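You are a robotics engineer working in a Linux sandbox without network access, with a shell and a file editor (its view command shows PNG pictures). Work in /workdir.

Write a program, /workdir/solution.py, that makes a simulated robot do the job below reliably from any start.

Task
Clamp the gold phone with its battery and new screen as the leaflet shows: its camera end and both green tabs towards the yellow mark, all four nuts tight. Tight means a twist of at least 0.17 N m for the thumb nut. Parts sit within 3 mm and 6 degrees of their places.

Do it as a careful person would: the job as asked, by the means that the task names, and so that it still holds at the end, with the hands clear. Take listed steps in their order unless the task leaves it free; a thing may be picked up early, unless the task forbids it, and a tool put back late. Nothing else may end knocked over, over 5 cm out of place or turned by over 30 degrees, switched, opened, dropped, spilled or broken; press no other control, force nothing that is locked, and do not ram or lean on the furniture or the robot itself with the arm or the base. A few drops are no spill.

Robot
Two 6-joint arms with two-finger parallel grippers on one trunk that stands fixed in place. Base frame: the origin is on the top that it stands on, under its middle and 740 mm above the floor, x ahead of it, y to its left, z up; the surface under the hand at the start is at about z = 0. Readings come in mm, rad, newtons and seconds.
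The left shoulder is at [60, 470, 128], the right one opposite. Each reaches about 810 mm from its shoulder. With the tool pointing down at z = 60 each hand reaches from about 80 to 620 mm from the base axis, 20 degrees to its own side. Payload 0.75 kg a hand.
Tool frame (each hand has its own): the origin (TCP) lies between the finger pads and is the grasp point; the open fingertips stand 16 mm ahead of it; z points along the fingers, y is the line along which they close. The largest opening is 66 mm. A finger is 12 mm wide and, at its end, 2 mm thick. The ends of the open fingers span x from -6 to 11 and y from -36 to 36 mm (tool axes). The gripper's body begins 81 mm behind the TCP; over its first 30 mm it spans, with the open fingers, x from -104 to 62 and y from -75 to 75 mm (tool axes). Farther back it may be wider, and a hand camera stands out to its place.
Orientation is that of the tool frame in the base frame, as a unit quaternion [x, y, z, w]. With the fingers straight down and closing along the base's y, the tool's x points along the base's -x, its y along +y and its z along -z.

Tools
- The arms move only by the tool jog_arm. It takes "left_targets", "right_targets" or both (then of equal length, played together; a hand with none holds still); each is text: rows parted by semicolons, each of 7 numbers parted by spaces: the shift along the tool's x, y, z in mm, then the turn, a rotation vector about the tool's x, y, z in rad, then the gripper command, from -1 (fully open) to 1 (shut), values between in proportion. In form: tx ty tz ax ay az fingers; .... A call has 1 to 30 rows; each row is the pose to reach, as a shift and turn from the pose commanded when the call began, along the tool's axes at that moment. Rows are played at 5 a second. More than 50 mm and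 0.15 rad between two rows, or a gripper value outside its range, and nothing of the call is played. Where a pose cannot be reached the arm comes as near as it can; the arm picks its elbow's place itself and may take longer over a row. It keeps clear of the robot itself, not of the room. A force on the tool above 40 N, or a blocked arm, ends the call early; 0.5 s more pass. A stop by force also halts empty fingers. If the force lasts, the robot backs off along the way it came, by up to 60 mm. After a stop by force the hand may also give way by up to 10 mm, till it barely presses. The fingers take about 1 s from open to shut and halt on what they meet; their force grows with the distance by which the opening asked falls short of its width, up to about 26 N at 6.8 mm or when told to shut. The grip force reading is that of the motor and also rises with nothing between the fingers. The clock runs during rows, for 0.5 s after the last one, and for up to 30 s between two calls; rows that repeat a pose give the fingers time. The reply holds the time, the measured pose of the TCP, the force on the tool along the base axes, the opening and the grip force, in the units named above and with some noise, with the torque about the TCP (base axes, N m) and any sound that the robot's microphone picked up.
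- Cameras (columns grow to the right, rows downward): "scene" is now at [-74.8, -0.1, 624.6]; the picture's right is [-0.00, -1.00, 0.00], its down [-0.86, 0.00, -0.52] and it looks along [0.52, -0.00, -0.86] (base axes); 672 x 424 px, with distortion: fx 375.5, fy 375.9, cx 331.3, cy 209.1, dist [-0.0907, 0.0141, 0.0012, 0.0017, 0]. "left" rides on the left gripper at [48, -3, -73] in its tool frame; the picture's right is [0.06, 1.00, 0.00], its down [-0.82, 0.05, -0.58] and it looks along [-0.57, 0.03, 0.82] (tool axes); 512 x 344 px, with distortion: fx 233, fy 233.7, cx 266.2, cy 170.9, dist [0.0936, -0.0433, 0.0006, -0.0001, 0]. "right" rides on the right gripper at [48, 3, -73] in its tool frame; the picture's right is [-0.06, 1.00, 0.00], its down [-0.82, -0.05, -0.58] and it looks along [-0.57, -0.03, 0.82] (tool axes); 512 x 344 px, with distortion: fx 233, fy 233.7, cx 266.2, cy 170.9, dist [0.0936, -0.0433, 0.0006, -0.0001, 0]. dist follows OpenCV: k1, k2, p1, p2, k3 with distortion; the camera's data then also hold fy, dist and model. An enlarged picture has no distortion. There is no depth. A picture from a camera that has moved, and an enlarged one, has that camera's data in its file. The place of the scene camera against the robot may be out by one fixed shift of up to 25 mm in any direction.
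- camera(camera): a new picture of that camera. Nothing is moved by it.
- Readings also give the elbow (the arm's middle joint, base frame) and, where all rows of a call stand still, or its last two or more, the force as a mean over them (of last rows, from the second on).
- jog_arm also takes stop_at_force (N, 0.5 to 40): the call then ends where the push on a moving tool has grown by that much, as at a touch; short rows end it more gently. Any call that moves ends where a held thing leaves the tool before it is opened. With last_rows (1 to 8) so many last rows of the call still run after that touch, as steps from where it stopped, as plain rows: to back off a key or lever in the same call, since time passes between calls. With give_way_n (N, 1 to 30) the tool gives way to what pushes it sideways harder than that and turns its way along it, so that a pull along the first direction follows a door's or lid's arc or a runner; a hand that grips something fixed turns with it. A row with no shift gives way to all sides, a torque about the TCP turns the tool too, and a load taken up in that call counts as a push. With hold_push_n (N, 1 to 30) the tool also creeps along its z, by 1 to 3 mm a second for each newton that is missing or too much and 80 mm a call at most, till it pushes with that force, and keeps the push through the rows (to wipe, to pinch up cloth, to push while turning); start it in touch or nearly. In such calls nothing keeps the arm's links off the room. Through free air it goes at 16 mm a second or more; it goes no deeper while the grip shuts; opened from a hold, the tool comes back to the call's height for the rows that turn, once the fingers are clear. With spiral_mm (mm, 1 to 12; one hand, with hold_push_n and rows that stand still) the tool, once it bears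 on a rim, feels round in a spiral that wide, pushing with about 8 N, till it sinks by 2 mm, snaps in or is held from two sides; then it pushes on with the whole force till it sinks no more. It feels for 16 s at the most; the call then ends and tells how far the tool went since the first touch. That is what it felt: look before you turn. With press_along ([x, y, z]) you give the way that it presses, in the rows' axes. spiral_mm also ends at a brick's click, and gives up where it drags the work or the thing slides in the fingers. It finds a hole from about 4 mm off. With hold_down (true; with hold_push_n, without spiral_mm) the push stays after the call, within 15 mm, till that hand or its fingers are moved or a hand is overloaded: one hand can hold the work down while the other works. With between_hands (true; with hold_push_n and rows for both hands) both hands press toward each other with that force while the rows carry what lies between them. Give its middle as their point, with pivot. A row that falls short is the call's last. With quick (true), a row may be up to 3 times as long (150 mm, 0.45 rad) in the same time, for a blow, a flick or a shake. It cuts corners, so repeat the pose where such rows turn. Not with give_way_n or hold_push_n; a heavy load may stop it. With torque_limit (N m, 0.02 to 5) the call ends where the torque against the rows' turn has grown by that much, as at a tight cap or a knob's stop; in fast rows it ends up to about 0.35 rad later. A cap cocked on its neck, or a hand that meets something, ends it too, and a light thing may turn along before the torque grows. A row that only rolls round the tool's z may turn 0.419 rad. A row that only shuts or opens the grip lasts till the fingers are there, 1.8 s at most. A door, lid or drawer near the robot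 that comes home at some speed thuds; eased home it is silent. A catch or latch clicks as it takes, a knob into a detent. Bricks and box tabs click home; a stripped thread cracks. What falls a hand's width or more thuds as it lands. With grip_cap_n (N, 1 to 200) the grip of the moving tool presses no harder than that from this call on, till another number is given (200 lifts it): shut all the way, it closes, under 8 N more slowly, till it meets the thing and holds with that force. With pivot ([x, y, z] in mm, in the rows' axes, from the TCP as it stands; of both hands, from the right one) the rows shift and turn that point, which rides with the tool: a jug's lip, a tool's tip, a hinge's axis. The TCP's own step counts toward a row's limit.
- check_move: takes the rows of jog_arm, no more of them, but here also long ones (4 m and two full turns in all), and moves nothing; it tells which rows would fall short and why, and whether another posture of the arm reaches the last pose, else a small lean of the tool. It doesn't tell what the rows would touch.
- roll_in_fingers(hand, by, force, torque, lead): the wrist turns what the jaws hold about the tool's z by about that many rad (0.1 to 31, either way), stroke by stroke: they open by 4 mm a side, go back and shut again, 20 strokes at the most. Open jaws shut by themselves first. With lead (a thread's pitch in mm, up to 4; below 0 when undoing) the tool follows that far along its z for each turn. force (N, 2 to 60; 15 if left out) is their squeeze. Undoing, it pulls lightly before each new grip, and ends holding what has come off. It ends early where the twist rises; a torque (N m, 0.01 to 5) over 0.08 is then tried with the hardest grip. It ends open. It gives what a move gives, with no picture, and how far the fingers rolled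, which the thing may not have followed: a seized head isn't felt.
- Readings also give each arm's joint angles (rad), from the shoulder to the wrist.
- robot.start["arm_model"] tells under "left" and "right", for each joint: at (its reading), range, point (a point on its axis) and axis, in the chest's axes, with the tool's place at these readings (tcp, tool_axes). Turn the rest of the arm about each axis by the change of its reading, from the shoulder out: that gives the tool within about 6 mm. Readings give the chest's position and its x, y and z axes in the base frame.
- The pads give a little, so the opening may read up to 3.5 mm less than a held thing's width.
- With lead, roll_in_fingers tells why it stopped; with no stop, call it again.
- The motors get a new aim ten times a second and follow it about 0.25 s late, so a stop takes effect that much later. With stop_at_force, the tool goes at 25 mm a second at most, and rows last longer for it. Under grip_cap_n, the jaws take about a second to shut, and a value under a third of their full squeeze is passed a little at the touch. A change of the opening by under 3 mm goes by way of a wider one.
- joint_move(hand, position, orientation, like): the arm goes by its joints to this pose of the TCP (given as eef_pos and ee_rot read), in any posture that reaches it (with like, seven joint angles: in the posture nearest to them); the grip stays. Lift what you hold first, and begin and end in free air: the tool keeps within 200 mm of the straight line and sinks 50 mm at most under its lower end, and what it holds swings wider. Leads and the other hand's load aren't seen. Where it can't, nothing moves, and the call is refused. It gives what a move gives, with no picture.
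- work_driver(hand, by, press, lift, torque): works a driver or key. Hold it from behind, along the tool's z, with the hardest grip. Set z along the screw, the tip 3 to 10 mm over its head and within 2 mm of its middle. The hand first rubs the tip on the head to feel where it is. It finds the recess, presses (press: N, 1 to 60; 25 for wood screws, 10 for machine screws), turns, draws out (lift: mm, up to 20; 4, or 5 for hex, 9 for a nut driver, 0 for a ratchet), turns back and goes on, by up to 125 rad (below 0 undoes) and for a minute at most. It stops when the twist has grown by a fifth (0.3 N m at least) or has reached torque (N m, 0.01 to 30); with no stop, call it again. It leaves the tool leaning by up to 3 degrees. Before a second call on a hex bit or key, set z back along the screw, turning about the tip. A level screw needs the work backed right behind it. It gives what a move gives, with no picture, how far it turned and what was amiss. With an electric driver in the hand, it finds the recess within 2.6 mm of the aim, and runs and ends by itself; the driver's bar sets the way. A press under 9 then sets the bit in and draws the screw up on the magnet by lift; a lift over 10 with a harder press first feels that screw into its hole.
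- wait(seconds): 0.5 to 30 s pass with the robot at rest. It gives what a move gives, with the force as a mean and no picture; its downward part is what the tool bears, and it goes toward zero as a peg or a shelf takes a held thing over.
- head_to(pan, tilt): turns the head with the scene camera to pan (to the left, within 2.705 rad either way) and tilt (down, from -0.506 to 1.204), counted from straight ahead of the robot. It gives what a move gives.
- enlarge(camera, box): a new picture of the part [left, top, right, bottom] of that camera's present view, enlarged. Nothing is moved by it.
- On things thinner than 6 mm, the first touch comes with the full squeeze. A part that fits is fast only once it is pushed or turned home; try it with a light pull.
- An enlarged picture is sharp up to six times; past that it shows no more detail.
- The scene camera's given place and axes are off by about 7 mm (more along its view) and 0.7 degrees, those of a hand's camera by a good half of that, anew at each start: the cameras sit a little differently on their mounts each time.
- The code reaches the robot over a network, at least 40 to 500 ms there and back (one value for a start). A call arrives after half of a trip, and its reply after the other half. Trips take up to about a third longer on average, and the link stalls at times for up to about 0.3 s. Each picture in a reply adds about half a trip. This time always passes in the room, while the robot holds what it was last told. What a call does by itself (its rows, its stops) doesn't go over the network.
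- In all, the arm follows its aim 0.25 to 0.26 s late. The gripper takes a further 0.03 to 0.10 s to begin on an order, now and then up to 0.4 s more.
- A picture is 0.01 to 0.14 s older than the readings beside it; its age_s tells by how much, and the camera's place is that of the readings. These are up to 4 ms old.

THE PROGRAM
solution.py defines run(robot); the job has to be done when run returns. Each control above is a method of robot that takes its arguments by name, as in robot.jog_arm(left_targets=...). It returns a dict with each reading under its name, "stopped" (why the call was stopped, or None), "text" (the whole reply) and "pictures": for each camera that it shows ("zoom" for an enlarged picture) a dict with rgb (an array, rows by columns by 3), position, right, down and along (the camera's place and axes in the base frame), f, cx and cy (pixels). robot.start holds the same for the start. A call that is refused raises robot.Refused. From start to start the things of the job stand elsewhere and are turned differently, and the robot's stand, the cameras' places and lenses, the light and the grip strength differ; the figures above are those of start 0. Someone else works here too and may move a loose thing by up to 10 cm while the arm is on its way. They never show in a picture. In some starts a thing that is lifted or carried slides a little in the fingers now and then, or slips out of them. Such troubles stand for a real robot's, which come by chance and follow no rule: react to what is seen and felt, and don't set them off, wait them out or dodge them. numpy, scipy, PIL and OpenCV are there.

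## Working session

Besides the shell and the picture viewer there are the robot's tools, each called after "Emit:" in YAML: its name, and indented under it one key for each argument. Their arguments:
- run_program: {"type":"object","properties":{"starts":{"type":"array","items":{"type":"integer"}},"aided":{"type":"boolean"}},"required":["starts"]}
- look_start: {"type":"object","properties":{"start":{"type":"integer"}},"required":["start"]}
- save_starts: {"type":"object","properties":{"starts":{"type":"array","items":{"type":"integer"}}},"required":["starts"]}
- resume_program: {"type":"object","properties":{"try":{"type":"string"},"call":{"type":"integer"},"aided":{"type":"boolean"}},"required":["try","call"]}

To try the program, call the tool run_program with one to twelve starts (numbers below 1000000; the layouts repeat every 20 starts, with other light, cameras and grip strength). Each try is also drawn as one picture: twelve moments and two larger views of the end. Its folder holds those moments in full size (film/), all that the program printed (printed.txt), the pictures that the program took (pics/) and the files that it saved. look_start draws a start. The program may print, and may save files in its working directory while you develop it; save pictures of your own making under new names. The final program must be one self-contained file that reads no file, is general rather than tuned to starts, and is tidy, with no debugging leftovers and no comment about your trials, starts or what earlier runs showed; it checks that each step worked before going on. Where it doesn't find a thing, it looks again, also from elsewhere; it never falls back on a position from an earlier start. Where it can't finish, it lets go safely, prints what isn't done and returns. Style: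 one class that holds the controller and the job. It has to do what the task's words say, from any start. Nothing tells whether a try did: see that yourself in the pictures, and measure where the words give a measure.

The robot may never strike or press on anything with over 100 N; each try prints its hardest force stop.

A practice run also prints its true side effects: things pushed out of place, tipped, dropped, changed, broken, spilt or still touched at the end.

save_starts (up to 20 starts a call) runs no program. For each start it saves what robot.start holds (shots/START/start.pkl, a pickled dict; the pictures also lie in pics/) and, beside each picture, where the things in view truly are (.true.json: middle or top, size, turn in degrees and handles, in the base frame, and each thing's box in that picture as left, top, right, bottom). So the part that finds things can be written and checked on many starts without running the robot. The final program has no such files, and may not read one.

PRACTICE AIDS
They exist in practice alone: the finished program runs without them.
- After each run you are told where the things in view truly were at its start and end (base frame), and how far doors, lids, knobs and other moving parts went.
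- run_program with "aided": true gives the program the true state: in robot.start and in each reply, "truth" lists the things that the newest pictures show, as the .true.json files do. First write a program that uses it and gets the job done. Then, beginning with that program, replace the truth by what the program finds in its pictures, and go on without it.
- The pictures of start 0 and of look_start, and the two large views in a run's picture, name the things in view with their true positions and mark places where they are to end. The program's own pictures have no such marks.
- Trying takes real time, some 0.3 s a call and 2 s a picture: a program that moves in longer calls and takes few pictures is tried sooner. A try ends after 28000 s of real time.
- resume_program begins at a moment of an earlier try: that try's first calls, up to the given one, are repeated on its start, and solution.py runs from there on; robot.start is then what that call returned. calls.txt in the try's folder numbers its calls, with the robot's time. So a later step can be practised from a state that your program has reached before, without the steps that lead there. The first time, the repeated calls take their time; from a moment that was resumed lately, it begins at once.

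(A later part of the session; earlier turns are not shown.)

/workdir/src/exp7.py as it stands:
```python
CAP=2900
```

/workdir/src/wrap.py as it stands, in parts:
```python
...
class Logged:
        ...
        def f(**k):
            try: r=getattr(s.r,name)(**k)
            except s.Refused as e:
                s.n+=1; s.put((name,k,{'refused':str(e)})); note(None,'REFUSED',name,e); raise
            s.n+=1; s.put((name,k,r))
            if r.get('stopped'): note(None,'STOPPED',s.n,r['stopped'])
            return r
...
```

View /workdir/tmp/a.png

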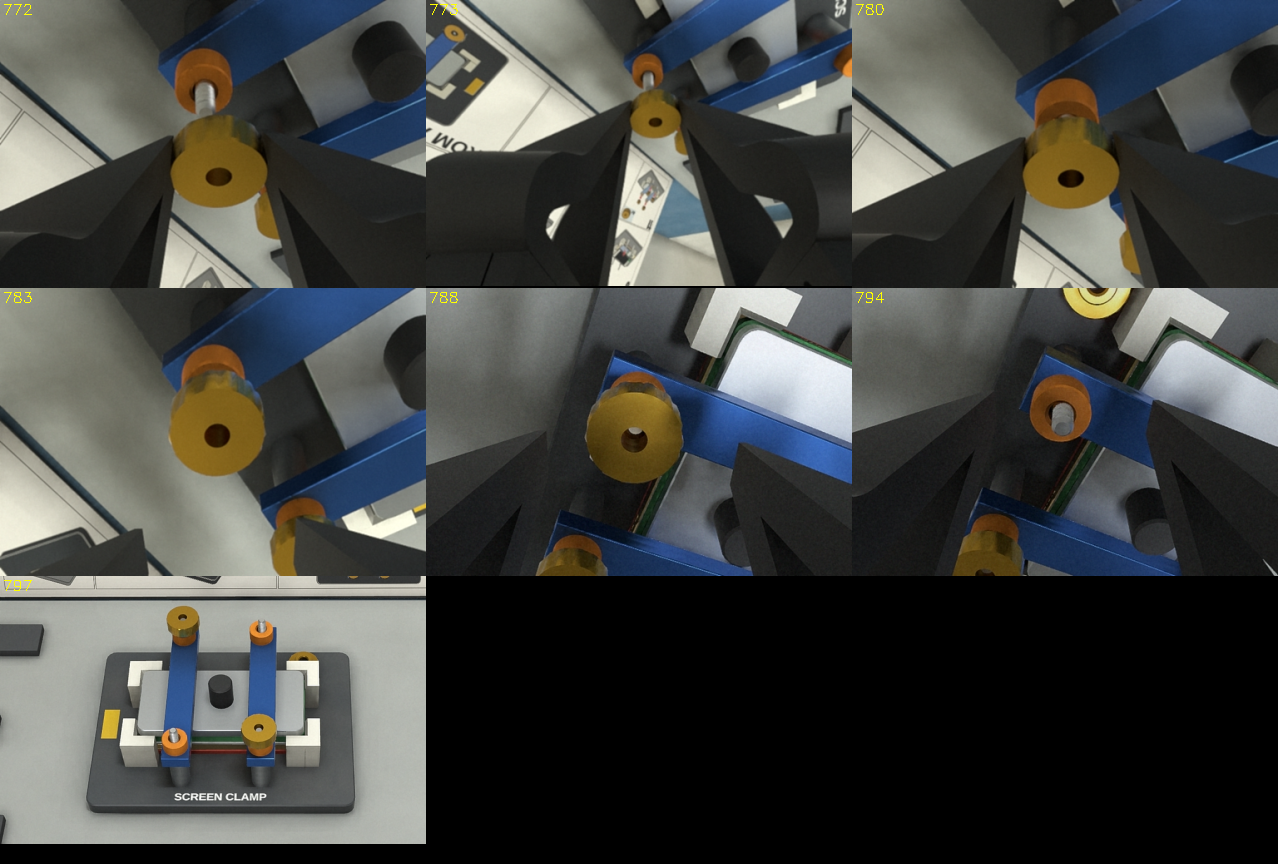

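```bash
cd /workdir && cat src/e_control.py; cat runs/032_start127/printed.txt; ls src; cat build.sh
```

```text
# ---------------------------------------------------------------- the job

CELL, HOVER = 3.0, 45.0
STROKE, NUT_WIDTH, NUT_OPENING = 5.5, 24.0, 40.0
ENOUGH_TWIST, AMPLE_TWIST = 0.32, 0.36  # as read, with about 0.1 N m of the wrist's friction
SEATED_SLACK = (1.5, 1.5, 2, 0.04, 0.04, 0.04)
HEAD_AIMS = ((0, 0.95), (0.35, 0.9), (-0.35, 0.9))
LEANS = [np.array([x, y, 0]) * sign * DEG for x, y in ((9, 0), (0, 12), (0, 28), (22, 0), (0, 45), (16, 25), (16, -25))
         for sign in (1, -1)]
SEEK = [np.zeros(3)] * 3 + [turn @ (1.3, 0, 0) for turn in turns(4)] + [np.zeros(3)] * 3


class Setback(Exception):
    """Something did not go as planned; the step is begun again from a new look."""


def pace(length):
    """The share of a way, this many full steps long, done at each row; it eases in and out."""
    rows = np.arange(int(np.ceil(length + 1.5)) if length > 0.05 else 1)
    speeds = np.minimum(1, np.minimum(rows + 0.6, rows[::-1] + 0.4) / 1.6)
    return np.cumsum(speeds) / speeds.sum()


def trimmed(T, shift):
    """The tool pose with its fingertips shifted; sideways by the wrist alone, which has the least play."""
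    x, y, z = shift @ T[:3, :3]
    wrist = pose((0, 0, z - HAND_LENGTH), rot(np.array([-y, x, 0]) / (HAND_LENGTH + TIP)))
    return T @ wrist @ pose((0, 0, HAND_LENGTH))


def shortfall(T, floor):
    """How far a tool pose must be raised to keep the fingertips above this height."""
    return max(floor - apply(T, [(-2, 0, TIP), (8, 0, TIP)])[:, 2].min(), 0.0)


def steps_between(T, other, step):
    change = deviation(T, other)
    return max(np.linalg.norm(change[:3]) / step, np.linalg.norm(change[3:]) / 0.125)


class ClampJob:
    """Drives the arms, keeps track of the parts and works through the leaflet's steps."""

    def __init__(self, robot):
        self.robot, self.reading = robot, robot.start
        self.origin = np.eye(4)
        self.offsets = {hand: np.zeros(6) for hand in HANDS}
        self.mount = dict(CAMERA_MOUNT)
        self.command = {hand: self.joints(hand) for hand in HANDS}
        self.trim = np.zeros(3)
        self.opening = {hand: MAX_GAP for hand in HANDS}
        self.parked, self.sought_anew = set(), set()
        self.stand = self.clamp = np.eye(4)  # the clamp's pose as the head sees it, and as the working hand does
        self.scene = self.table = self.hold = self.aim = None
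        self.sightings, self.furniture, self.board, self.walls = [], [], [], []
        self.parts, self.ruled_out, self.failed_poses = [], [], []

    # ------------------------------------------------------------ moving an arm

    def call(self, name, **arguments):
        reply = getattr(self.robot, name)(**arguments)
        if "left_eef_pos" in reply:
            self.reading = reply
        return reply

    def joints(self, hand):
        """The joint readings, refined by the finer reading of the tool's pose."""
        q = np.array(self.reading[f"{hand}_joint angles"], float)[[0, 1, 3, 4, 5, 6]]
        read = pose(self.reading[f"{hand}_eef_pos"], Rotation.from_quat(self.reading[f"{hand}_ee_rot"]).as_matrix())
        T, weight = forward(hand, q), np.repeat([10, 1500], 3)
        slopes = np.array([deviation(T, forward(hand, q + nudge * 1e-5)) * weight for nudge in np.eye(6)]) / 1e-5
        return q + np.linalg.solve(slopes @ slopes.T + 1e6 * np.eye(6), slopes @ (deviation(T, read) * weight))

    def tool(self, hand, q=None):
        """Where the tool truly is, now or at these joint readings."""
        return self.origin @ forward(hand, (self.joints(hand) if q is None else q) + self.offsets[hand])

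    def angles(self, hand, T):
        """The joint readings that put the tool at this pose; None if the arm can't take it."""
        q = solve_joints(hand, inverse(self.origin) @ T)
        if q is not None and (JOINT_LOW < q).all() and (q < JOINT_HIGH).all():
            return q - self.offsets[hand]
        return None

    def near(self, hand, T, reach=604.0):
        return self.origin @ within_reach(hand, inverse(self.origin) @ T, reach)

    def send(self, hand, commands, **options):
        """Play joint commands as rows; if the robot stops early, tell why."""
        rows, before = [], self.command[hand]
        for q in commands:
            count = int(steps_between(forward(hand, before), forward(hand, q), 41) / 1.17) + 1
            rows += list(np.linspace(before, q, count + 1)[1:])
            before = q
        self.parked.discard(hand)
        for first in range(0, len(rows), 30):
            start, batch = inverse(forward(hand, self.command[hand])), rows[first:first + 30]
            grip = 1 - 2 * self.opening[hand] / MAX_GAP
            text = ";".join(" ".join(f"{value:.6f}" for value in (*untwist(start @ forward(hand, q)), grip))
                            for q in batch)
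            self.command[hand] = batch[-1]
            stopped = self.call("jog_arm", **{f"{hand}_targets": text}, **options)["stopped"]
            if stopped:
                self.stay(hand)
                return stopped
        return None

    def stay(self, hand):
        """Command the arm to where it is, which after a stop is the only way to know its command."""
        q = self.joints(hand)
        self.joint_move(hand, q - sag_and_play(q)[0])

    def lead(self, hand, path, rest=True):
        """Lead the joints along a path of readings, commanding each ahead by its sag and play."""
        if any(q is None for q in path):
            raise Setback("a pose is out of reach")
        before, way, commands = self.joints(hand), np.zeros(6), []
        for q in path:
            moves = abs(q - before) > np.where(way == 0, (2.5e-3, 1e-3, 1e-3, 3e-4, 3e-4, 3e-3), 3e-4)
            way, before = np.where(moves, np.sign(q - before), way), np.where(moves, q, before)
            sag, play = sag_and_play(before)
            commands.append(before - sag + way * play)
        pause = 1 if before[2] > 0.75 else 6  # a nearly straight arm is slow to arrive
        stopped = self.send(hand, commands + (commands[-1:] * pause + [before - sag]) * rest)
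        if stopped:
            raise Setback(stopped)

    def straight(self, hand, start, target, step=36):
        change = deviation(start, target)
        return [self.angles(hand, self.near(hand, displaced(start, change * share)))
                for share in pace(steps_between(start, target, step))]

    def glide(self, hand, *targets, step=36, rest=True):
        """Move the tool in straight lines through the targets, by at most step mm a row."""
        poses = [self.tool(hand)] + [trimmed(target, self.trim) for target in targets]
        path = [q for start, end in zip(poses, poses[1:]) for q in self.straight(hand, start, end, step)]
        self.lead(hand, path, rest)

    def sway_down(self, hand, target, *radii):
        """Sink to the target with the fingertips circling, once at each radius, so that a held part finds its way."""
        rows = [(height, radii[0]) for height in np.arange(self.miss(hand, target)[2], 0, -1.2)]
        rows += [(0, radius) for radius in radii for _ in range(6)] + [(0, 0)]
        poses = [trimmed(raised(target, height), self.trim + rot_z(row)[:, 0] * radius)
                 for row, (height, radius) in enumerate(rows)]
        self.lead(hand, [self.angles(hand, self.near(hand, T)) for T in poses])

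    def miss(self, hand, target):
        """How far the fingertips lie from where the target has them."""
        return apply(self.tool(hand), PAD) - apply(target, PAD)

    def settle(self, hand, target, sideways, upright, tries=6):
        """Come down onto the target again and again, aiming better, until within these distances of it."""
        for attempt in range(tries):
            self.glide(hand, *[backed(target, 4)] * (attempt > 0), target, step=4)
            miss, patience = self.miss(hand, target), 1 + attempt / tries
            if np.hypot(*miss[:2]) < sideways * patience and abs(miss[2]) < upright * patience:
                return True
            self.trim = np.clip(self.trim - miss * (0.8 if attempt < 2 else 0.5), -6, 6)
        return False

    def set_fingers(self, hand, opening, **options):
        self.opening[hand] = min(opening, MAX_GAP)
        self.send(hand, [self.command[hand]] * 2, **options)

    def roll(self, hand, angle, **options):
        """Set the fingers, then turn the last joint alone, clockwise; if the robot stops early, tell why."""
        grip = 1 - 2 * self.opening[hand] / MAX_GAP
        rows = [f"0 0 0 0 0 {angle * share:.5f} {grip:.5f}" for share in (0, *pace(abs(angle) / 0.41))]
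        self.command[hand] = self.command[hand] + SIDE[hand] * angle * np.eye(6)[5]
        return self.call("jog_arm", **{f"{hand}_targets": ";".join(rows)}, **options)["stopped"]

    def joint_move(self, hand, q):
        T = forward(hand, q)
        self.call("joint_move", hand=hand, position=T[:3, 3].tolist(), like=np.insert(q, 2, 0).tolist(),
                  orientation=Rotation.from_matrix(T[:3, :3]).as_quat().tolist())
        self.command[hand] = q

    def hand_bodies(self, hand, T, opening=None):
        gap = self.reading[f"{hand}_finger_gap"] if opening is None else opening
        return [body(fingers(round(gap)), T), body(PALM, T)]

    def obstacles(self, but=None):
        held = self.hold and self.hold.part
        clamp = [body(CLAMP, self.clamp)] if self.board and but is not self else []
        return self.furniture + self.walls + self.board + clamp + [
            body(part.shape, part.pose) for part in self.parts if part is not but and part is not held]

    def route(self, hand, target, margin):
        """A path to the target that rises, swings over what is in the way and comes down again."""
        start, obstacles = self.tool(hand), self.obstacles()

        def free(q):
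            T = self.tool(hand, q)
            moving = self.hand_bodies(hand, T)
            moving += [body(self.hold.part.shape, T @ self.hold.pose)] if self.hold else []
            return all(min(piece.low[2], clearance(piece, obstacles, margin)) >= margin for piece in moving)

        def highest(T, top):
            poses = [self.near(hand, raised(T, height), 603) for height in np.linspace(top - T[2, 3], 0, 5)]
            return next((high for high in poses if self.angles(hand, high) is not None), T)

        for rise, pull in product((0, 20, 45, 75, 110, 160), (0, 0.3, 0.6)):
            over = [highest(T, max(start[2, 3], target[2, 3]) + rise) for T in (start, target)]
            ends = [self.angles(hand, T) for T in over]
            if any(q is None for q in ends):
                continue
            bend = pull * np.array([0, -1, 1, 0, 0, 0])
            curve = [ends[0] + (ends[1] - ends[0]) * t + bend * 4 * t * (1 - t) for t in np.linspace(0, 1, 25)]
            poses = [forward(hand, q) for q in curve]
            done = np.cumsum([0] + [steps_between(a, b, 36) + 1e-6 for a, b in zip(poses, poses[1:])])
            swing_over = [np.array([np.interp(share * done[-1], done, joint) for joint in np.transpose(curve)])
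                          for share in pace(done[-1])]
            path = self.straight(hand, start, over[0]) + swing_over + self.straight(hand, over[1], target)
            if all(q is not None for q in path) and all(free(q) for q in curve):
                return path
        return None

    def travel(self, hand, target, margin=14):
        other = HANDS[hand == "left"]
        if other not in self.parked:
            self.park(other)
        path, self.trim, self.aim = self.route(hand, target, margin), np.zeros(3), (hand, target)
        if path is None:
            raise Setback("there is no free way")
        self.lead(hand, path)

    def park(self, hand):
        """Move a hand aside, out of the scene camera's and the other hand's way."""
        q = solve_joints(hand, pose(SHOULDER[hand] + (270, 0, 130), pointing_down()))
        path = self.route(hand, self.tool(hand, q), 25) if self.board else None
        if path is not None:
            self.lead(hand, path)
        self.joint_move(hand, q)
        self.parked.add(hand)

    def park_both(self):
        for hand in sorted(set(HANDS) - self.parked, key=lambda hand: self.tool(hand)[2, 3]):
            self.park(hand)

    # ------------------------------------------------------------ looking

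    def look(self, camera, points=None, but=None):
        """A new picture, enlarged round the points if some are given."""
        blockers = self.obstacles(but)
        if camera == "scene":
            place = self.scene.camera
        else:
            place = self.tool(camera) @ self.mount[camera]
            blockers += self.hand_bodies(camera, self.tool(camera))[:1]
            if self.hold and self.hold.part is not but:
                blockers.append(body(self.hold.part.shape, self.tool(camera) @ self.hold.pose))
        if points is not None:
            lens = self.scene if camera == "scene" else make_view(self.robot.start["pictures"][camera], place)
            pixels = project(lens, points).clip(0, lens.size - 1)
            low, high = pixels.min(0), pixels.max(0)
            half = lens.size / 2 * max(*((high - low) / lens.size), magnification(lens, points.mean(0)) / 4.5, 1 / 6)
            if half[0] < 0.4 * lens.size[0]:
                middle = np.clip((low + high) / 2, half + 1, lens.size - half - 2)
                box = np.r_[middle - half, middle + half].round().astype(int).tolist()
                return make_view(self.call("enlarge", camera=camera, box=box)["pictures"]["zoom"], place, blockers)
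        return make_view(self.call("camera", camera=camera)["pictures"][camera], place, blockers)

    def find_clamp(self, pan, tilt):
        """Turn the head and find the clamp, a dark plate on a light board; that gives the scene camera's pose.
        The first time it also sets the work frame."""
        self.call("head_to", pan=pan, tilt=tilt)
        picture = self.call("camera", camera="scene")["pictures"]["scene"]
        self.scene = view = make_view(picture, self.origin @ stated_pose(picture))
        if self.board:
            places, headings = [self.clamp[:3, 3]], [self.clamp[:3, :3]]
        else:
            grid, headings = level_grid(range(160, 650, 5), range(-400, 400, 5), PLATE_TOP), turns(120)
            brightness = sample(view.image.max(2), project(view, grid))
            darkness = cv2.blur(brightness, (64, 64)) - cv2.GaussianBlur(brightness, (0, 0), 10)
            places = [place * (1, 1, 0) for place, _ in peaks(darkness, grid, 90, 4)]
        for place in places:
            close = self.look("scene", place + block((-130, 130), (-130, 130), (0, 60)), self)
            trials = [pose(place, turn) for turn in headings]
            fit = locate(close, CLAMP, trials, 90 if self.board else 50, 4, (30, 30, 25, 0.02, 0.02, 0.1), 8)
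            if fit.merit > 0.6:
                if not self.board:
                    self.origin = inverse(flattened(fit.pose)) @ self.origin
                view.camera = self.clamp @ inverse(fit.pose) @ view.camera
                return True
        return False

    def find_furniture(self):
        """Locate the board under the clamp and the leaflet that leans behind it."""
        view, ahead = self.scene, self.origin[:3, :3]
        board = locate(view, BOARD, [pose(turn=rot_z(a * DEG)) for a in range(-9, 10, 3)], 24, 1.5,
                       (30, 30, 1, 0.002, 0.002, 0.05))
        trials = [pose(ahead @ (160, 0, 4), ahead @ rot_z((a - 90) * DEG) @ rot_x(60 * DEG)) for a in (-6, 0, 6)]
        leaflet = locate(view, LEAFLET, trials, 30, 1.5, (30, 30, 2, 0.05, 0.05, 0.1))
        self.board = [body(BOARD, flattened(board.pose))]
        self.furniture = [body(LEAFLET, leaflet.pose)] + [body(shape, self.origin) for shape in TRUNK]
        return board.score > 0.4

    def viewpoints(self, hand, count, distance=130):
        """Tool poses, as unlike as can be, from which the hand's camera sees the clamp."""
        obstacles, options = self.obstacles(), []
        for turn, lean, tip in product(turns(12), (-35, -10, 15, 35), (-25, 0, 25)):
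            T = pose((0, 0, 30), turn @ pointing_down(0, lean * DEG) @ rot_x(tip * DEG)) @ pose((25, 0, -distance))
            q = self.angles(hand, T)
            if (q is not None and q[2] > 0.5 and q[4] > 0.5 and abs(q[5]) < 2.4
                    and all(clearance(piece, obstacles, 45) >= 45 for piece in self.hand_bodies(hand, T))):
                options.append((T, q * (2, 2, 1.5, 1, 1, 0.6)))
        chosen = [min(options, key=lambda option: option[0][2, 2] + abs(option[1][5]))]
        while len(chosen) < count:
            chosen.append(max(options, key=lambda option: min(np.linalg.norm(option[1] - q) for _, q in chosen)))
        return [T for T, _ in chosen[:1] + sorted(chosen[1:], key=lambda option: option[1][5])]

    def note_sighting(self, hand, view, fit, on_clamp):
        spread = np.linalg.inv(fit.information + 1e-3 * np.eye(6))
        spread += np.diag([0.25 if on_clamp else 0.1] * 3 + [1.5e-3] * 3) ** 2
        self.sightings.append(Record(hand=hand, q=self.joints(hand), on_clamp=on_clamp, axes=fit.pose[:3, :3].T,
                                     seen=inverse(fit.pose) @ view.camera,
                                     weight=np.linalg.cholesky(np.linalg.inv(spread)).T))
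        self.solve_errors()

    def calibrate(self, hand):
        """Look at the clamp from several sides to find the arm's and its camera's errors. In the mean of
        these pictures only the fingers are sharp, which tells where they are against the camera."""
        seen, pictures = 0, []
        for T in self.viewpoints(hand, 7):
            self.travel(hand, T, 40)
            view = self.look(hand)
            view.blockers = self.hand_bodies(hand, self.tool(hand), MAX_GAP - 8)[:1]
            trials = [pose((0, 0, z), rot_z(a * DEG)) for z in (-20, 0, 20) for a in (-8, -4, 0, 4, 8)]
            fit = locate(view, CLAMP, trials, 40 if seen else 75, 4, (30, 30, 30, 0.1, 0.1, 0.1))
            pictures.append(view.image)
            if fit.score > 0.5:
                self.note_sighting(hand, view, fit, True)
                seen += 1
        view.image, view.camera, view.blockers, view.slopes = np.mean(pictures, axis=0), self.mount[hand], [], {}
        trials = [pose((0, 0, z), rot_z(a * DEG)) for z in range(-6, 7, 3) for a in (-2, 0, 2)]
        fit = locate(view, fingers(MAX_GAP), trials, 16, 1.5, (6, 6, 6, 0.005, 0.005, 0.03), 8)
        self.note_sighting(hand, view, fit, False)
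        return seen >= 4 and fit.score > 0.5

    def solve_errors(self):
        """Fit the base's place, the joints' offsets and the cameras' mounts to all sightings."""
        expected = np.r_[40, 40, 1.2, 0.04, ([0.02, 0.015, 0.015, 0.04, 0.04, 0.04] + [6] * 3 + [0.008] * 3) * 2]
        start = pose(self.origin[:3, 3] * (1, 1, 0), self.origin[:3, :3])

        def residuals(x):
            self.origin = start @ pose(x[:3], rot_z(x[3]))
            for hand, errors in zip(HANDS, x[4:].reshape(2, 12)):
                self.offsets[hand], self.mount[hand] = errors[:6], displaced(CAMERA_MOUNT[hand], errors[6:])
            rows = [x / expected]
            for s in self.sightings:
                camera = self.tool(s.hand, s.q) @ self.mount[s.hand] if s.on_clamp else self.mount[s.hand]
                rows.append(s.weight @ deviation(np.eye(4), s.seen @ inverse(camera), s.axes))
            return np.concatenate(rows)

        residuals(least_squares(residuals, np.zeros(len(expected)), x_scale=expected, loss="soft_l1", f_scale=2).x)
        self.furniture[1:] = [body(shape, self.origin) for shape in TRUNK]

Trying again: the thumb nut can't be made out on its stud.
Trying again: the thumb nut can't be made out on its stud.
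Trying again: the fingers do not meet the thumb nut as they should.
The phone is clamped and all four nuts are tight.
a_core.py
b_shapes.py
c_parts.py
d_pictures.py
e_control.py
exp1.py
exp10.py
exp11.py
exp2.py
exp3.py
exp4.py
exp5.py
exp6.py
exp7.py
exp8.py
exp9.py
f_survey.py
g_plan.py
h_job.py
keys.py
wrap.py
#!/bin/bash
cd /workdir; cat src/[a-h]_*.py > tmp/final.py
if [ $# = 0 ]; then cp tmp/final.py solution.py; else cat tmp/final.py src/wrap.py "$@" > solution.py; fi
python3 -c "compile(open('solution.py').read(),'solution.py','exec')"
```

```bash
cd /workdir && python3 - <<'E'
import glob
d='runs/032_start127'
fs=sorted(glob.glob(d+'/pics/*.png'),key=lambda x:int(x.split('/')[-1].split('_')[0]))
print([f.split('/')[-1][:-4] for f in fs if 'scene' in f], fs[-1])
E
cat src/f_survey.py; cat src/wrap.py
```

```text
['000_scene', '004_scene', '055_scene', '687_scene', '728_scene', '785_scene'] runs/032_start127/pics/935_zoom.png
    # ------------------------------------------------------------ finding the parts

    def rested(self, shape, T, eye, riser, piled):
        """The pose slid along the line of sight until the part lies on a riser this high or on whatever is under it."""
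        things = [body(CLAMP, self.clamp)] + [body(part.shape, part.pose) for part in self.parts if piled or part.step]
        for _ in range(3):
            ray, points = apply(T, shape.middle) - eye, apply(raised(T, 30), shape.points)
            fall = min(height_above(points, self.board) - riser, height_above(points, things))
            T = pose(ray / ray[2] * (30 - fall)) @ T
        return T

    def identify(self, camera, shape, place, along=None):
        """The best fit to a close look of a part that stands or leans, in any of its ways, at about this place
        and, if known, along this heading. Also that look."""
        reach, small = shape.radius + 16, shape.small
        view = self.look(camera, place + block((-reach, reach), (-reach, reach), (-15, 15)))
        scale, eye = magnification(view, place), view.camera[:3, 3]
        headings = [a for a in np.arange(0, 360, 10 if small else 4) * DEG
                    if along is None or abs(np.sin(a - along)) < 0.3]
        stances = [(stance, 0.02 if small else 0.1, 0.03 * (k > 0)) for k, stance in enumerate(shape.stances)]
        stances += ([(rot_x(a * DEG), 0.3, 0.1) for a in (25, 55, -25, 150)] if small else
                    [(rot(lean), 0.15, 0.25 * np.linalg.norm(lean)) for lean in LEANS])
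        fits, among = [], not small and np.hypot(*(place - self.clamp[:3, 3])[:2]) < 130
        for stance, tilt, doubt in stances:
            middle = apply(self.rested(shape, pose(place, stance) @ pose(-shape.middle), eye, shape.riser, False),
                           shape.middle)
            wedged = not small and middle[2] > 36
            trials = [pose(middle + depth * unit(middle - eye), rot_z(heading) @ stance) @ pose(-shape.middle)
                      for heading in ([0] if shape.round and abs(stance[2, 2]) > 0.99 else headings)
                      for depth in ((0, 12, 24) if wedged else (0,))]
            free = locate(view, shape, trials, 16 * scale, max(2, scale),
                          (20, 20, 2 if small else 12 if wedged else 6, tilt, tilt, 0.2))
            rests = [self.rested(shape, free.pose, eye, riser, not small) for riser in {shape.riser, 0}]
            fit = max((fit_shape([view], shape, T, (3, 2), (9, 9, 0.5, tilt, tilt, 0.2)) for T in rests),
                      key=lambda fit: fit.merit + 0.005 * fit.pose[2, 3])
            if wedged and free.merit > fit.merit + 0.1:
                fit = free
            fit.merit = (fit.merit - doubt) * min(fit.count / 25, 1)
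            fits.append(fit)
            if fit.merit > (0.85 if among else 0.7):
                return fit, view
        fits.sort(key=lambda fit: -fit.merit)
        for fit in fits[:3] if among else ():
            way = unit(apply(fit.pose, shape.middle) - eye)
            trials = [displaced(fit.pose, np.r_[depth * way, lean]) for depth in (-9, 0, 9)
                      for lean in block((-0.2, 0, 0.2), (-0.3, 0, 0.3), (-0.1, 0, 0.1))]
            fits.append(locate(view, shape, trials, 8 * scale, max(2, scale), (20, 20, 8, 0.15, 0.15, 0.15), 6))
            fits[-1].merit = (fits[-1].merit - 0.12) * min(fits[-1].count / 25, 1)
        return max(fits, key=lambda fit: fit.merit), view

    def chart(self, camera):
        """A new picture with a grid of places on the table in it and its pixels' colours."""
        view = self.look(camera)
        board = block(range(-130, 130, 8), range(-390, 390, 8), [9.5])
        board = board[inside(view, project(view, board)) & ~hidden(board, view.camera[:3, 3], view.blockers, 0.7)]
        grey = np.median(sample(view.rgb, project(view, board[None]))[0], axis=0)
        places = level_grid(np.arange(-500, 500, CELL), np.arange(-720, 720, CELL), 15)
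        pixels, features = project(view, places), colour_features(view.rgb, grey)
        if self.table is None:
            blue = np.linalg.norm((sample(features, pixels) - TABLE_BLUE) * (1, 1, 0.3), axis=-1) < 0.13
            blue = cv2.morphologyEx(np.uint8(blue & inside(view, pixels)), cv2.MORPH_OPEN, np.ones((9, 9)))
            self.table = cv2.fillConvexPoly(np.zeros_like(blue), cv2.convexHull(cv2.findNonZero(blue)), 1) > 0
            self.walls = walls_round(places[self.table])
        return Record(camera=camera, view=view, grey=grey, places=places, pixels=pixels, features=features)

    def note_part(self, kind, T):
        self.parts.append(Record(kind=kind, shape=KINDS[kind], pose=T, step=None, stage=None, mishaps=0))

    def search(self, chart, kind, thorough):
        """Look closely at the patches of a part's colour that nothing known explains, till enough are found.
        A thorough search takes in the yellow mark and, as any for a large part does, what is in the clamp."""
        shape, doubtful = KINDS[kind], []
        alike, untried = likeness(chart.features, shape.colour), self.table & inside(chart.view, chart.pixels)
        while self.missing(kind) and len(doubtful) < 7:
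            known = [body(part.shape, part.pose) for part in self.parts
                     if not ((thorough or not shape.small) and part.step and part.kind != kind)]
            known += [] if thorough else [body(YELLOW_MARK, self.clamp)]
            free = 1 - cv2.dilate(silhouettes(chart.view, self.furniture + known), np.ones((3, 3)))
            cell, heading = best_patch(sample(alike * free, chart.pixels) * untried, shape.patch, CELL)
            place = chart.places[cell]
            fit, close = self.identify(chart.camera, shape, place, heading if max(shape.patch) > 30 else None)
            despite_glare = shape.round and fit.merit > 0.75
            coloured = despite_glare or 0.12 < colour_share(close, chart.grey, shape, fit.pose) < 1.3
            fit.merit *= coloured and not self.taken(chart.view, shape, fit)
            if fit.merit > 0.58:
                self.note_part(kind, fit.pose)
            else:
                untried &= np.linalg.norm(chart.places - place, axis=-1) > min(shape.patch) + 6
                doubtful.append(fit)
        for fit in sorted(doubtful, key=lambda fit: -fit.merit):
            if self.missing(kind) and fit.merit > 0.45 and not self.taken(chart.view, shape, fit):
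                self.note_part(kind, fit.pose)

    def search_seat(self, chart):
        """A part that slipped out of the fingers over its seat may have dropped into it."""
        step = next(step for step in STEPS if not self.seated(step))
        part = Record(kind=step.kind, shape=KINDS[step.kind], pose=raised(self.clamp @ step.seat, step.lead_in))
        if self.missing(step.kind):
            fit = self.sight(chart.camera, part, 4, SEATED_SLACK)
            coloured = colour_share(chart.view, chart.grey, part.shape, fit.pose) > 0.12
            if coloured and fit.merit > (0.85 if part.shape.riser else 0.6):
                self.note_part(step.kind, fit.pose)

    def missing(self, kind):
        return sum(step.kind == kind for step in STEPS) - sum(part.kind == kind for part in self.parts)

    def taken(self, view, shape, fit):
        """Whether a known part accounts for what was seen in that direction, or a poor fit there was ruled out."""
        eye = view.camera[:3, 3]
        way = unit(apply(fit.pose, shape.middle) - eye)
        return any(np.linalg.norm(np.cross(apply(part.pose, part.shape.middle) - eye, way))
                   < (12 if part.shape is shape else 0 if part.step else 6)
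                   for part in self.parts + (self.ruled_out if fit.merit < 0.75 else []))

    def find_missing(self, chart, thorough):
        if len(self.parts) < len(STEPS):
            self.search_seat(chart)
        for kind in sorted(KINDS, key=lambda kind: -max(KINDS[kind].patch)):
            self.search(chart, kind, thorough)
        return len(self.parts) == len(STEPS)

    def still_there(self, chart, part):
        if self.on_clamp(part):
            fit = self.sight("scene", part, 6, SEATED_SLACK)
            if fit.score < 0.4:
                return False
            part.pose = fit.pose
        in_view = inside(chart.view, project(chart.view, part.pose[:3, 3]))
        return not in_view or colour_share(chart.view, chart.grey, part.shape, part.pose) > 0.1

    def survey(self):
        """With the hands aside, check that all is where it was and find what is not: first with the head's
        camera, then over the clamp with a hand's, then with the head turned to either side."""
        self.park_both()
        close = self.look("scene", apply(self.stand, block((-95, 95), (-120, 120), (0, 85))), self)
        fit = refit(close, CLAMP, self.stand, 15, (8, 8, 0.05, 0.0005, 0.0005, 0.06))
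        self.stand = flattened(fit.pose) if fit.score > 0.5 else self.stand
        self.move_clamp(self.stand)
        chart = self.chart("scene")
        self.forget(*(part for part in self.parts if not part.step and not self.still_there(chart, part)))
        if self.find_missing(chart, False):
            return
        for hand in HANDS:
            self.opening[hand] = MAX_GAP
            for T in self.viewpoints(hand, 2, 190):
                self.travel(hand, T, 40)
                if self.find_missing(self.chart(hand), True):
                    return
        self.park_both()
        self.ruled_out = []
        for pan, tilt in HEAD_AIMS[::-1]:
            if self.find_clamp(pan, tilt) and len(self.parts) < len(STEPS):
                self.find_missing(self.chart("scene"), True)


# ======== dev wrapper
import pickle, time, traceback, base64, zlib
np.set_printoptions(precision=2, suppress=True, linewidth=250)
T00=time.time(); import os
DEV=open('dev.txt','w')
class Logged:
    def __init__(s, robot):
        s.r=robot; s.start=robot.start; s.Refused=robot.Refused; s.f=open('log.pkl','wb'); s.n=0; s.put(('start',{},robot.start))
    def put(s,e):
        r={k:v for k,v in e[2].items() if k!='pictures'}; r['pictures']={k:{a:b for a,b in p.items() if a!='rgb'} for k,p in e[2].get('pictures',{}).items()}
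        pickle.dump((e[0],e[1],r),s.f); s.f.flush()
    def __getattr__(s,name):
        def f(**k):
            try: r=getattr(s.r,name)(**k)
            except s.Refused as e:
                s.n+=1; s.put((name,k,{'refused':str(e)})); note(None,'REFUSED',name,e); raise
            s.n+=1; s.put((name,k,r))
            if r.get('stopped'): note(None,'STOPPED',s.n,r['stopped'])
            return r
        return f
def note(j,*a):
    print(*([f"[{j.robot.n} {j.reading['time_s']:.0f}s {(time.time()-T00)/60:.1f}m]"] if j else []),*[round(float(x),2) if isinstance(x,(float,np.floating)) else x for x in a],file=DEV,flush=True)
def dv(a,b,axes=np.eye(3)): d=deviation(a,b,axes); return np.r_[d[:3],np.degrees(d[3:])].round(1)
def after(name,fn,before=lambda *a,**k:None):
    old=getattr(ClampJob,name)
    def new(j,*a,**k):
        b=before(j,*a,**k)
        try: r=old(j,*a,**k)
        except Setback as e:
            if not getattr(e,'told',0): e.told=1; note(j,'SETBACK in',name,e)
            raise
        fn(j,b,r,*a,**k); return r
    setattr(ClampJob,name,new)
def dump(j):
    d={k:v for k,v in vars(j).items() if k not in('robot','reading','scene','parts','hold','furniture','board','ruled_out')}
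    d['parts']=[dict(vars(p),shape=None,step=[s is p.step for s in STEPS].index(True) if p.step else None) for p in j.parts]
    d['hold']=j.hold and dict(vars(j.hold),part=[p is j.hold.part for p in j.parts].index(True))
    d['scene']={k:v for k,v in vars(j.scene).items() if k in('camera','size','centre','focal','distortion')}; d['furniture']=j.furniture[:1]; d['board']=j.board
    return d
def restore(j,d):
    d=dict(d); d['parts']=[Record(**dict(p,shape=KINDS[p['kind']],step=None if p['step'] is None else STEPS[p['step']])) for p in d['parts']]
    d['hold']=d['hold'] and Record(**dict(d['hold'],part=d['parts'][d['hold']['part']])); d['scene']=Record(**d['scene'])
    d['furniture']=d['furniture']+[body(s,d['origin']) for s in TRUNK]; vars(j).update(d)
STATES=open('states.pkl','wb'); FITS=open('fits.pkl','wb')
def keep(j,*a): j.scene and pickle.dump((j.robot.n,dump(j)),STATES); STATES.flush()
def lean(T): return round(float(np.degrees(np.arccos(-T[2,2]))))
def fitnote(j,T0,fit,hand,part,doubt,slack,axes=np.eye(3),**k):
    note(j,'  sight',part.kind,'score',fit.score,'n',round(fit.count),dv(T0,fit.pose,axes)); sc=hand=='scene'; pickle.dump((j.robot.n,part.kind,T0,fit.pose,j.scene.camera if sc else j.tool(hand)@j.mount[hand],pose((0,0,-900)) if sc else j.tool(hand),9 if sc else j.reading[hand+'_finger_gap'],bool(j.hold),fit.score),FITS); FITS.flush()
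after('nudge',lambda j,b,r,p:note(j,'NUDGE',p.kind,r,p.pose[:3,3],p.pose[:3,2]),keep)
after('plan',lambda j,b,m,step:m and note(j,'PLAN',[s is step for s in STEPS].index(True),step.kind,m.hand,'cost',m.cost,'at',apply(inverse(j.origin),m.part.pose[:3,3]).round(),'tilt',180-lean(m.part.pose),'lean',lean(m.part.pose@m.take.spin@m.grip.pose),lean(m.grip.pose),'seat' if m.goal is None else apply(inverse(j.origin),m.goal[:3,3]).round()),keep)
after('sight',fitnote,lambda j,h,p,*a,**k:p.pose)
after('sight_clamp',lambda j,b,r,h:note(j,'  clamp',dv(np.eye(4),j.clamp)))
after('settle',lambda j,b,r,h,T,*a:note(j,'  settle',r,j.robot.n-b,'miss',j.miss(h,T),'trim',j.trim),lambda j,*a:j.robot.n)
after('feed',lambda j,b,r,*a:note(j,'  sink',bool(r)))
after('standing_off',lambda j,b,r,h,seat:note(j,'  off',r[0],r[1],'F',j.reading[h+'_wrist_force']))
after('sway_down',lambda j,b,r,h,T,*rad:note(j,'  wiggle' if len(rad)>1 else '  sway miss',j.miss(h,T)))
after('identify',lambda j,b,r,c,sh,*a:note(j,'  ident',c,[k for k in KINDS if KINDS[k] is sh][0],apply(inverse(j.origin),apply(r[0].pose,sh.middle)).round(),'up',r[0].pose[2,2],'merit',r[0].merit))
def tq(j,h): return round(float(j.reading[h+'_torque']@forward(h,j.joints(h))[:3,2]),2)
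after('roll',lambda j,b,r,h,a,**k:a>0 and note(j,'STROKE' if a>1 else '  turn',h,abs(j.joints(h)[5]-b),'tq',tq(j,h),'gap',j.reading[h+'_finger_gap'],r or '',j.reading['text'][-90:] if 'sound' in j.reading['text'] else ''),lambda j,h,*a,**k:j.joints(h)[5])
after('sight_nut',lambda j,b,r,h,n:note(j,'  nut height',r))
after('tighten',lambda j,b,r,n:note(j,'TIGHT',n.stage),keep)
after('run_down',lambda j,b,r,n:note(j,'TIGHT run',n.stage),keep)
class Cap(BaseException): pass
CAP=9999
def capped(j,*a):
    if j.reading['time_s']>CAP: raise Cap()
after('advance',lambda *a:None,capped)
after('set_fingers',lambda j,b,r,h,o,**k:note(j,'  fingers',o,'gap',j.reading[h+'_finger_gap'],'force',j.reading[h+'_gripper_force']))
after('survey',lambda j,b,r:note(j,'SURVEY',len(j.parts)))
after('calibrate',lambda j,b,r,h:note(j,'CAL',h,r,len(j.sightings),np.degrees(j.offsets[h]),dv(CAMERA_MOUNT[h],j.mount[h]),inverse(j.origin)[:3,3]))
def told(name):
    old=getattr(ClampJob,name)
    def new(j,*a,**k):
        try: return old(j,*a,**k)
        except Setback: raise
        except Exception: note(j,traceback.format_exc()); raise
    setattr(ClampJob,name,new)
told('carry_out'); told('get_ready')
for _n in ('pick','seat','set_down','insert','advance','let_go'): after(_n,lambda *a,**k:None)
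def run(robot):
    j=ClampJob(Logged(robot))
    try: main(j)
    except Cap: print('CAP')
    except Exception: note(j,traceback.format_exc()); print('CRASH',traceback.format_exc()[-300:])
    note(j,'END'); keep(j)
def main(j): j.run()
```

```bash
cd /workdir && python3 -m tmp.v1 runs/032_start127 655 790 7
```

```text
(no output)
```

View /workdir/tmp/a.png

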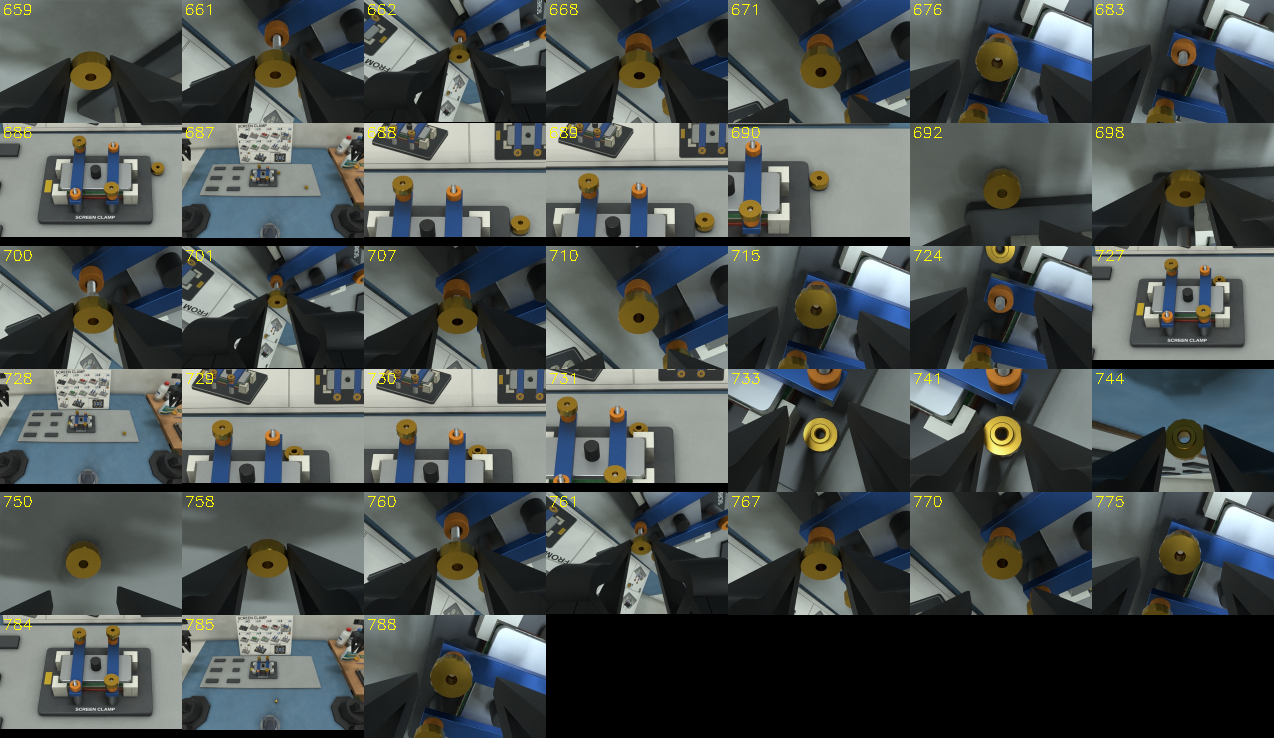

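```bash
cd /workdir && ./build.sh src/exp7.py && cat sum.sh && cat src/c_parts.py | sed -n 1,200p | grep -n -i "nut" 
```

```text
#!/bin/bash
# sum.sh run start [from-call] [to-call]
python3 - "$@" <<'P'
import sys,re,glob
d=glob.glob(f'/workdir/runs/{int(sys.argv[1]):03d}_start{sys.argv[2]}')[0]
a=int(sys.argv[3]) if len(sys.argv)>3 else None; b=int(sys.argv[4]) if len(sys.argv)>4 else 1e9
n=0; line=''
for l in open(d+'/dev.txt'):
    m=re.match(r'\[(\d+) (\d+)s [^\]]*\] *(.*)',l); t=m.group(3) if m else l.strip(); n=int(m.group(1)) if m else n
    t=re.sub(r' +',' ',t).replace('[ ','[').replace(' ]',']').replace('; the commanded pose is now the measured one','')
    if a is not None:
        if a<=n<=b: print(n,t[:150])
        continue
    if t.startswith('PLAN'):
        p=re.match(r'PLAN (\d+) (\w+ )?(\w+) (l|r)\w+ cost (\S+) at .*?\] tilt (\d+) lean (\d+) \d+ (.*)',t)
        line+=f" |{n} {p[1]}{p[4]}"+(f" c{float(p[5]):.0f}" if float(p[5])>1 else '')+(f" t{p[6]}" if int(p[6])>5 and int(p[6])<175 else '')+(f" L{p[7]}" if int(p[7])>8 else '')+('' if p[8]=='seat' else ' stage')+':'
    elif t.startswith('sight'):
        s=float(re.search(r'score (\S+)',t).group(1))
        if s<0.55: line+=f' s{s:.2f}'
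    elif t.startswith('sink'): line+='v' if 'True' in t else 'X'
    elif t.startswith('sway'): line+='~'
    elif t.startswith('wiggle'): line+='w'
    elif t.startswith('STROKE'): line+='O' if 'stop' in t else 'o'
    elif t.startswith('turn'): last=re.search(r'tq (\S+)',t)[1]; line+='.'
    elif t.startswith('TIGHT run'): line+='' if t[-1]=='1' else '!'
    elif t.startswith('TIGHT'): line+=(last if 'last' in dir() else '')+('' if t[-1]=='2' else '!')+' '
    elif t.startswith('SETBACK'): line+=f' <{n} '+t[11:64]+'>'
    elif t.startswith('NUDGE'): line+=f' N{n}'+('+' if 'True' in t else '-')
    elif t.startswith('DROP'): line+=f' ##{n} '+t[5:40]
    elif t.startswith('SURVEY'): line+=' S'+t[7:]
    elif t.startswith(('GAVE','END','Trace','REFUSED')): line+=f' {t[:60]}'+(f' {n} {m.group(2)}s' if t=='END' else '')
print(d[-9:].split('start')[1],line)
P
109:def thumb_nut():
132:    "thumb nut": thumb_nut(),
146:    steps += [("thumb nut", pose((*STUDS[k], COLLAR_TOP + 20)), STUD_TOP) for k in (0, 2, 1, 3)]
149:                   lead_in=6 * (kind == "thumb nut")) for kind, seat, top in steps]
```

Emit:
run_program:
  starts: [127,129]
  aided: true

```text
start 127: the program ran to its end; ended at 1771 s after 829 calls; force stops 0; side effects: none; picture: runs/033_start127/film.png
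truly, at the start (base frame, mm): corner stop middle [372.0, -388.0, 14.0], turned 144.0 degrees; corner stop middle [318.0, -78.0, 22.0], turned -177.0 degrees; corner stop middle [272.0, 92.0, 22.0], turned -94.0 degrees; corner stop middle [583.0, -283.0, 14.0], turned 119.0 degrees; silicone mat middle [277.0, 411.0, 19.0], turned -90.0 degrees; blue battery middle [372.0, 256.0, 18.0], turned -90.0 degrees; gold phone body middle [277.0, 256.0, 20.0], turned -90.0 degrees; new screen middle [467.0, 256.0, 18.0], turned -90.0 degrees; foam pad middle [372.0, 411.0, 20.0], turned -90.0 degrees; pressure plate middle [520.0, 389.0, 22.0], turned 102.0 degrees; cross bar middle [245.0, -108.0, 13.0], turned -116.0 degrees; cross bar middle [486.0, -123.0, 13.0], turned 86.0 degrees; buffer ring middle [212.0, 170.0, 5.0], turned -117.0 degrees; buffer ring middle [320.0, -392.0, 5.0], turned 37.0 degrees; buffer ring middle [469.0, 71.0, 13.0], turned 176.0 degrees; buffer ring middle [563.0, -198.0, 5.0], turned -164.0 degrees
truly, at the end (base frame, mm): corner stop middle [344.0, 113.0, 34.0], turned 90.0 degrees; corner stop middle [400.0, -10.0, 34.0], turned -90.0 degrees; corner stop middle [400.0, 112.0, 34.0], turned 0.0 degrees; corner stop middle [344.0, -10.0, 34.0], turned 180.0 degrees; silicone mat middle [372.0, 51.0, 22.0], turned -90.0 degrees; gold phone body middle [371.0, 52.0, 29.0], turned -90.0 degrees; foam pad middle [372.0, 51.0, 40.0], turned -90.0 degrees; pressure plate middle [372.0, 50.0, 58.0], turned 90.0 degrees; cross bar middle [372.0, 21.0, 58.0], turned 0.0 degrees; cross bar middle [371.0, 82.0, 58.0], turned 180.0 degrees; buffer ring middle [319.0, 22.0, 68.0], turned -165.0 degrees; buffer ring middle [424.0, 21.0, 68.0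], turned 23.0 degrees; buffer ring middle [424.0, 81.0, 68.0], turned -82.0 degrees; buffer ring middle [321.0, 81.0, 68.0], turned -99.0 degrees; thumb nut middle [320.0, 81.0, 79.0], turned 76.0 degrees; thumb nut middle [320.0, 21.0, 79.0], turned 174.0 degrees
Trying again: stopped in row 8 (left hand): the held thing left the tool; the commanded pose is now the measured one.
Trying again: stopped in row 1 (right hand): the held thing left the tool; the commanded pose is now the measured one.
The phone is clamped and all four nuts are tight.

start 129: the program ran to its end; ended at 1808 s after 762 calls; force stops 0; side effects: none; picture: runs/033_start129/film.png
truly, at the start (base frame, mm): corner stop middle [488.0, 2.0, 22.0], turned -137.0 degrees; corner stop middle [536.0, -382.0, 14.0], turned 65.0 degrees; corner stop middle [233.0, -23.0, 22.0], turned 69.0 degrees; corner stop middle [150.0, -9.0, 14.0], turned 172.0 degrees; silicone mat middle [277.0, 411.0, 19.0], turned -90.0 degrees; blue battery middle [372.0, 256.0, 18.0], turned -90.0 degrees; gold phone body middle [277.0, 256.0, 20.0], turned -90.0 degrees; new screen middle [467.0, 256.0, 18.0], turned -90.0 degrees; foam pad middle [372.0, 411.0, 20.0], turned -90.0 degrees; pressure plate middle [494.0, 400.0, 28.0], turned 16.0 degrees; cross bar middle [266.0, -372.0, 10.0], turned -91.0 degrees; cross bar middle [622.0, -254.0, 5.0], turned 131.0 degrees; buffer ring middle [480.0, -47.0, 13.0], turned 88.0 degrees; buffer ring middle [255.0, 122.0, 13.0], turned 60.0 degrees; buffer ring middle [219.0, -303.0, 9.0], turned 82.0 degrees; buffer ring middle [120.0, -144.0, 5.0], turned 71.0 degrees
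truly, at the end (base frame, mm): corner stop middle [344.0, 112.0, 34.0], turned 89.0 degrees; corner stop middle [401.0, 112.0, 34.0], turned 0.0 degrees; corner stop middle [400.0, -10.0, 34.0], turned -90.0 degrees; corner stop middle [344.0, -10.0, 34.0], turned 180.0 degrees; silicone mat middle [372.0, 51.0, 22.0], turned -90.0 degrees; gold phone body middle [373.0, 51.0, 29.0], turned -90.0 degrees; new screen middle [372.0, 51.0, 34.0], turned -90.0 degrees; foam pad middle [372.0, 51.0, 40.0], turned 91.0 degrees; pressure plate middle [372.0, 50.0, 58.0], turned -90.0 degrees; cross bar middle [372.0, 20.0, 58.0], turned 0.0 degrees; cross bar middle [372.0, 81.0, 58.0], turned 0.0 degrees; buffer ring middle [320.0, 80.0, 68.0], turned 102.0 degrees; buffer ring middle [321.0, 21.0, 68.0], turned 56.0 degrees; buffer ring middle [424.0, 81.0, 68.0], turned -7.0 degrees; buffer ring middle [425.0, 20.0, 68.0], turned 114.0 degrees; thumb nut middle [320.0, 81.0, 79.0], turned 1.0 degrees
Trying again: stopped in row 8 (left hand): the held thing left the tool; the commanded pose is now the measured one.
The phone is clamped and all four nuts are tight.
```

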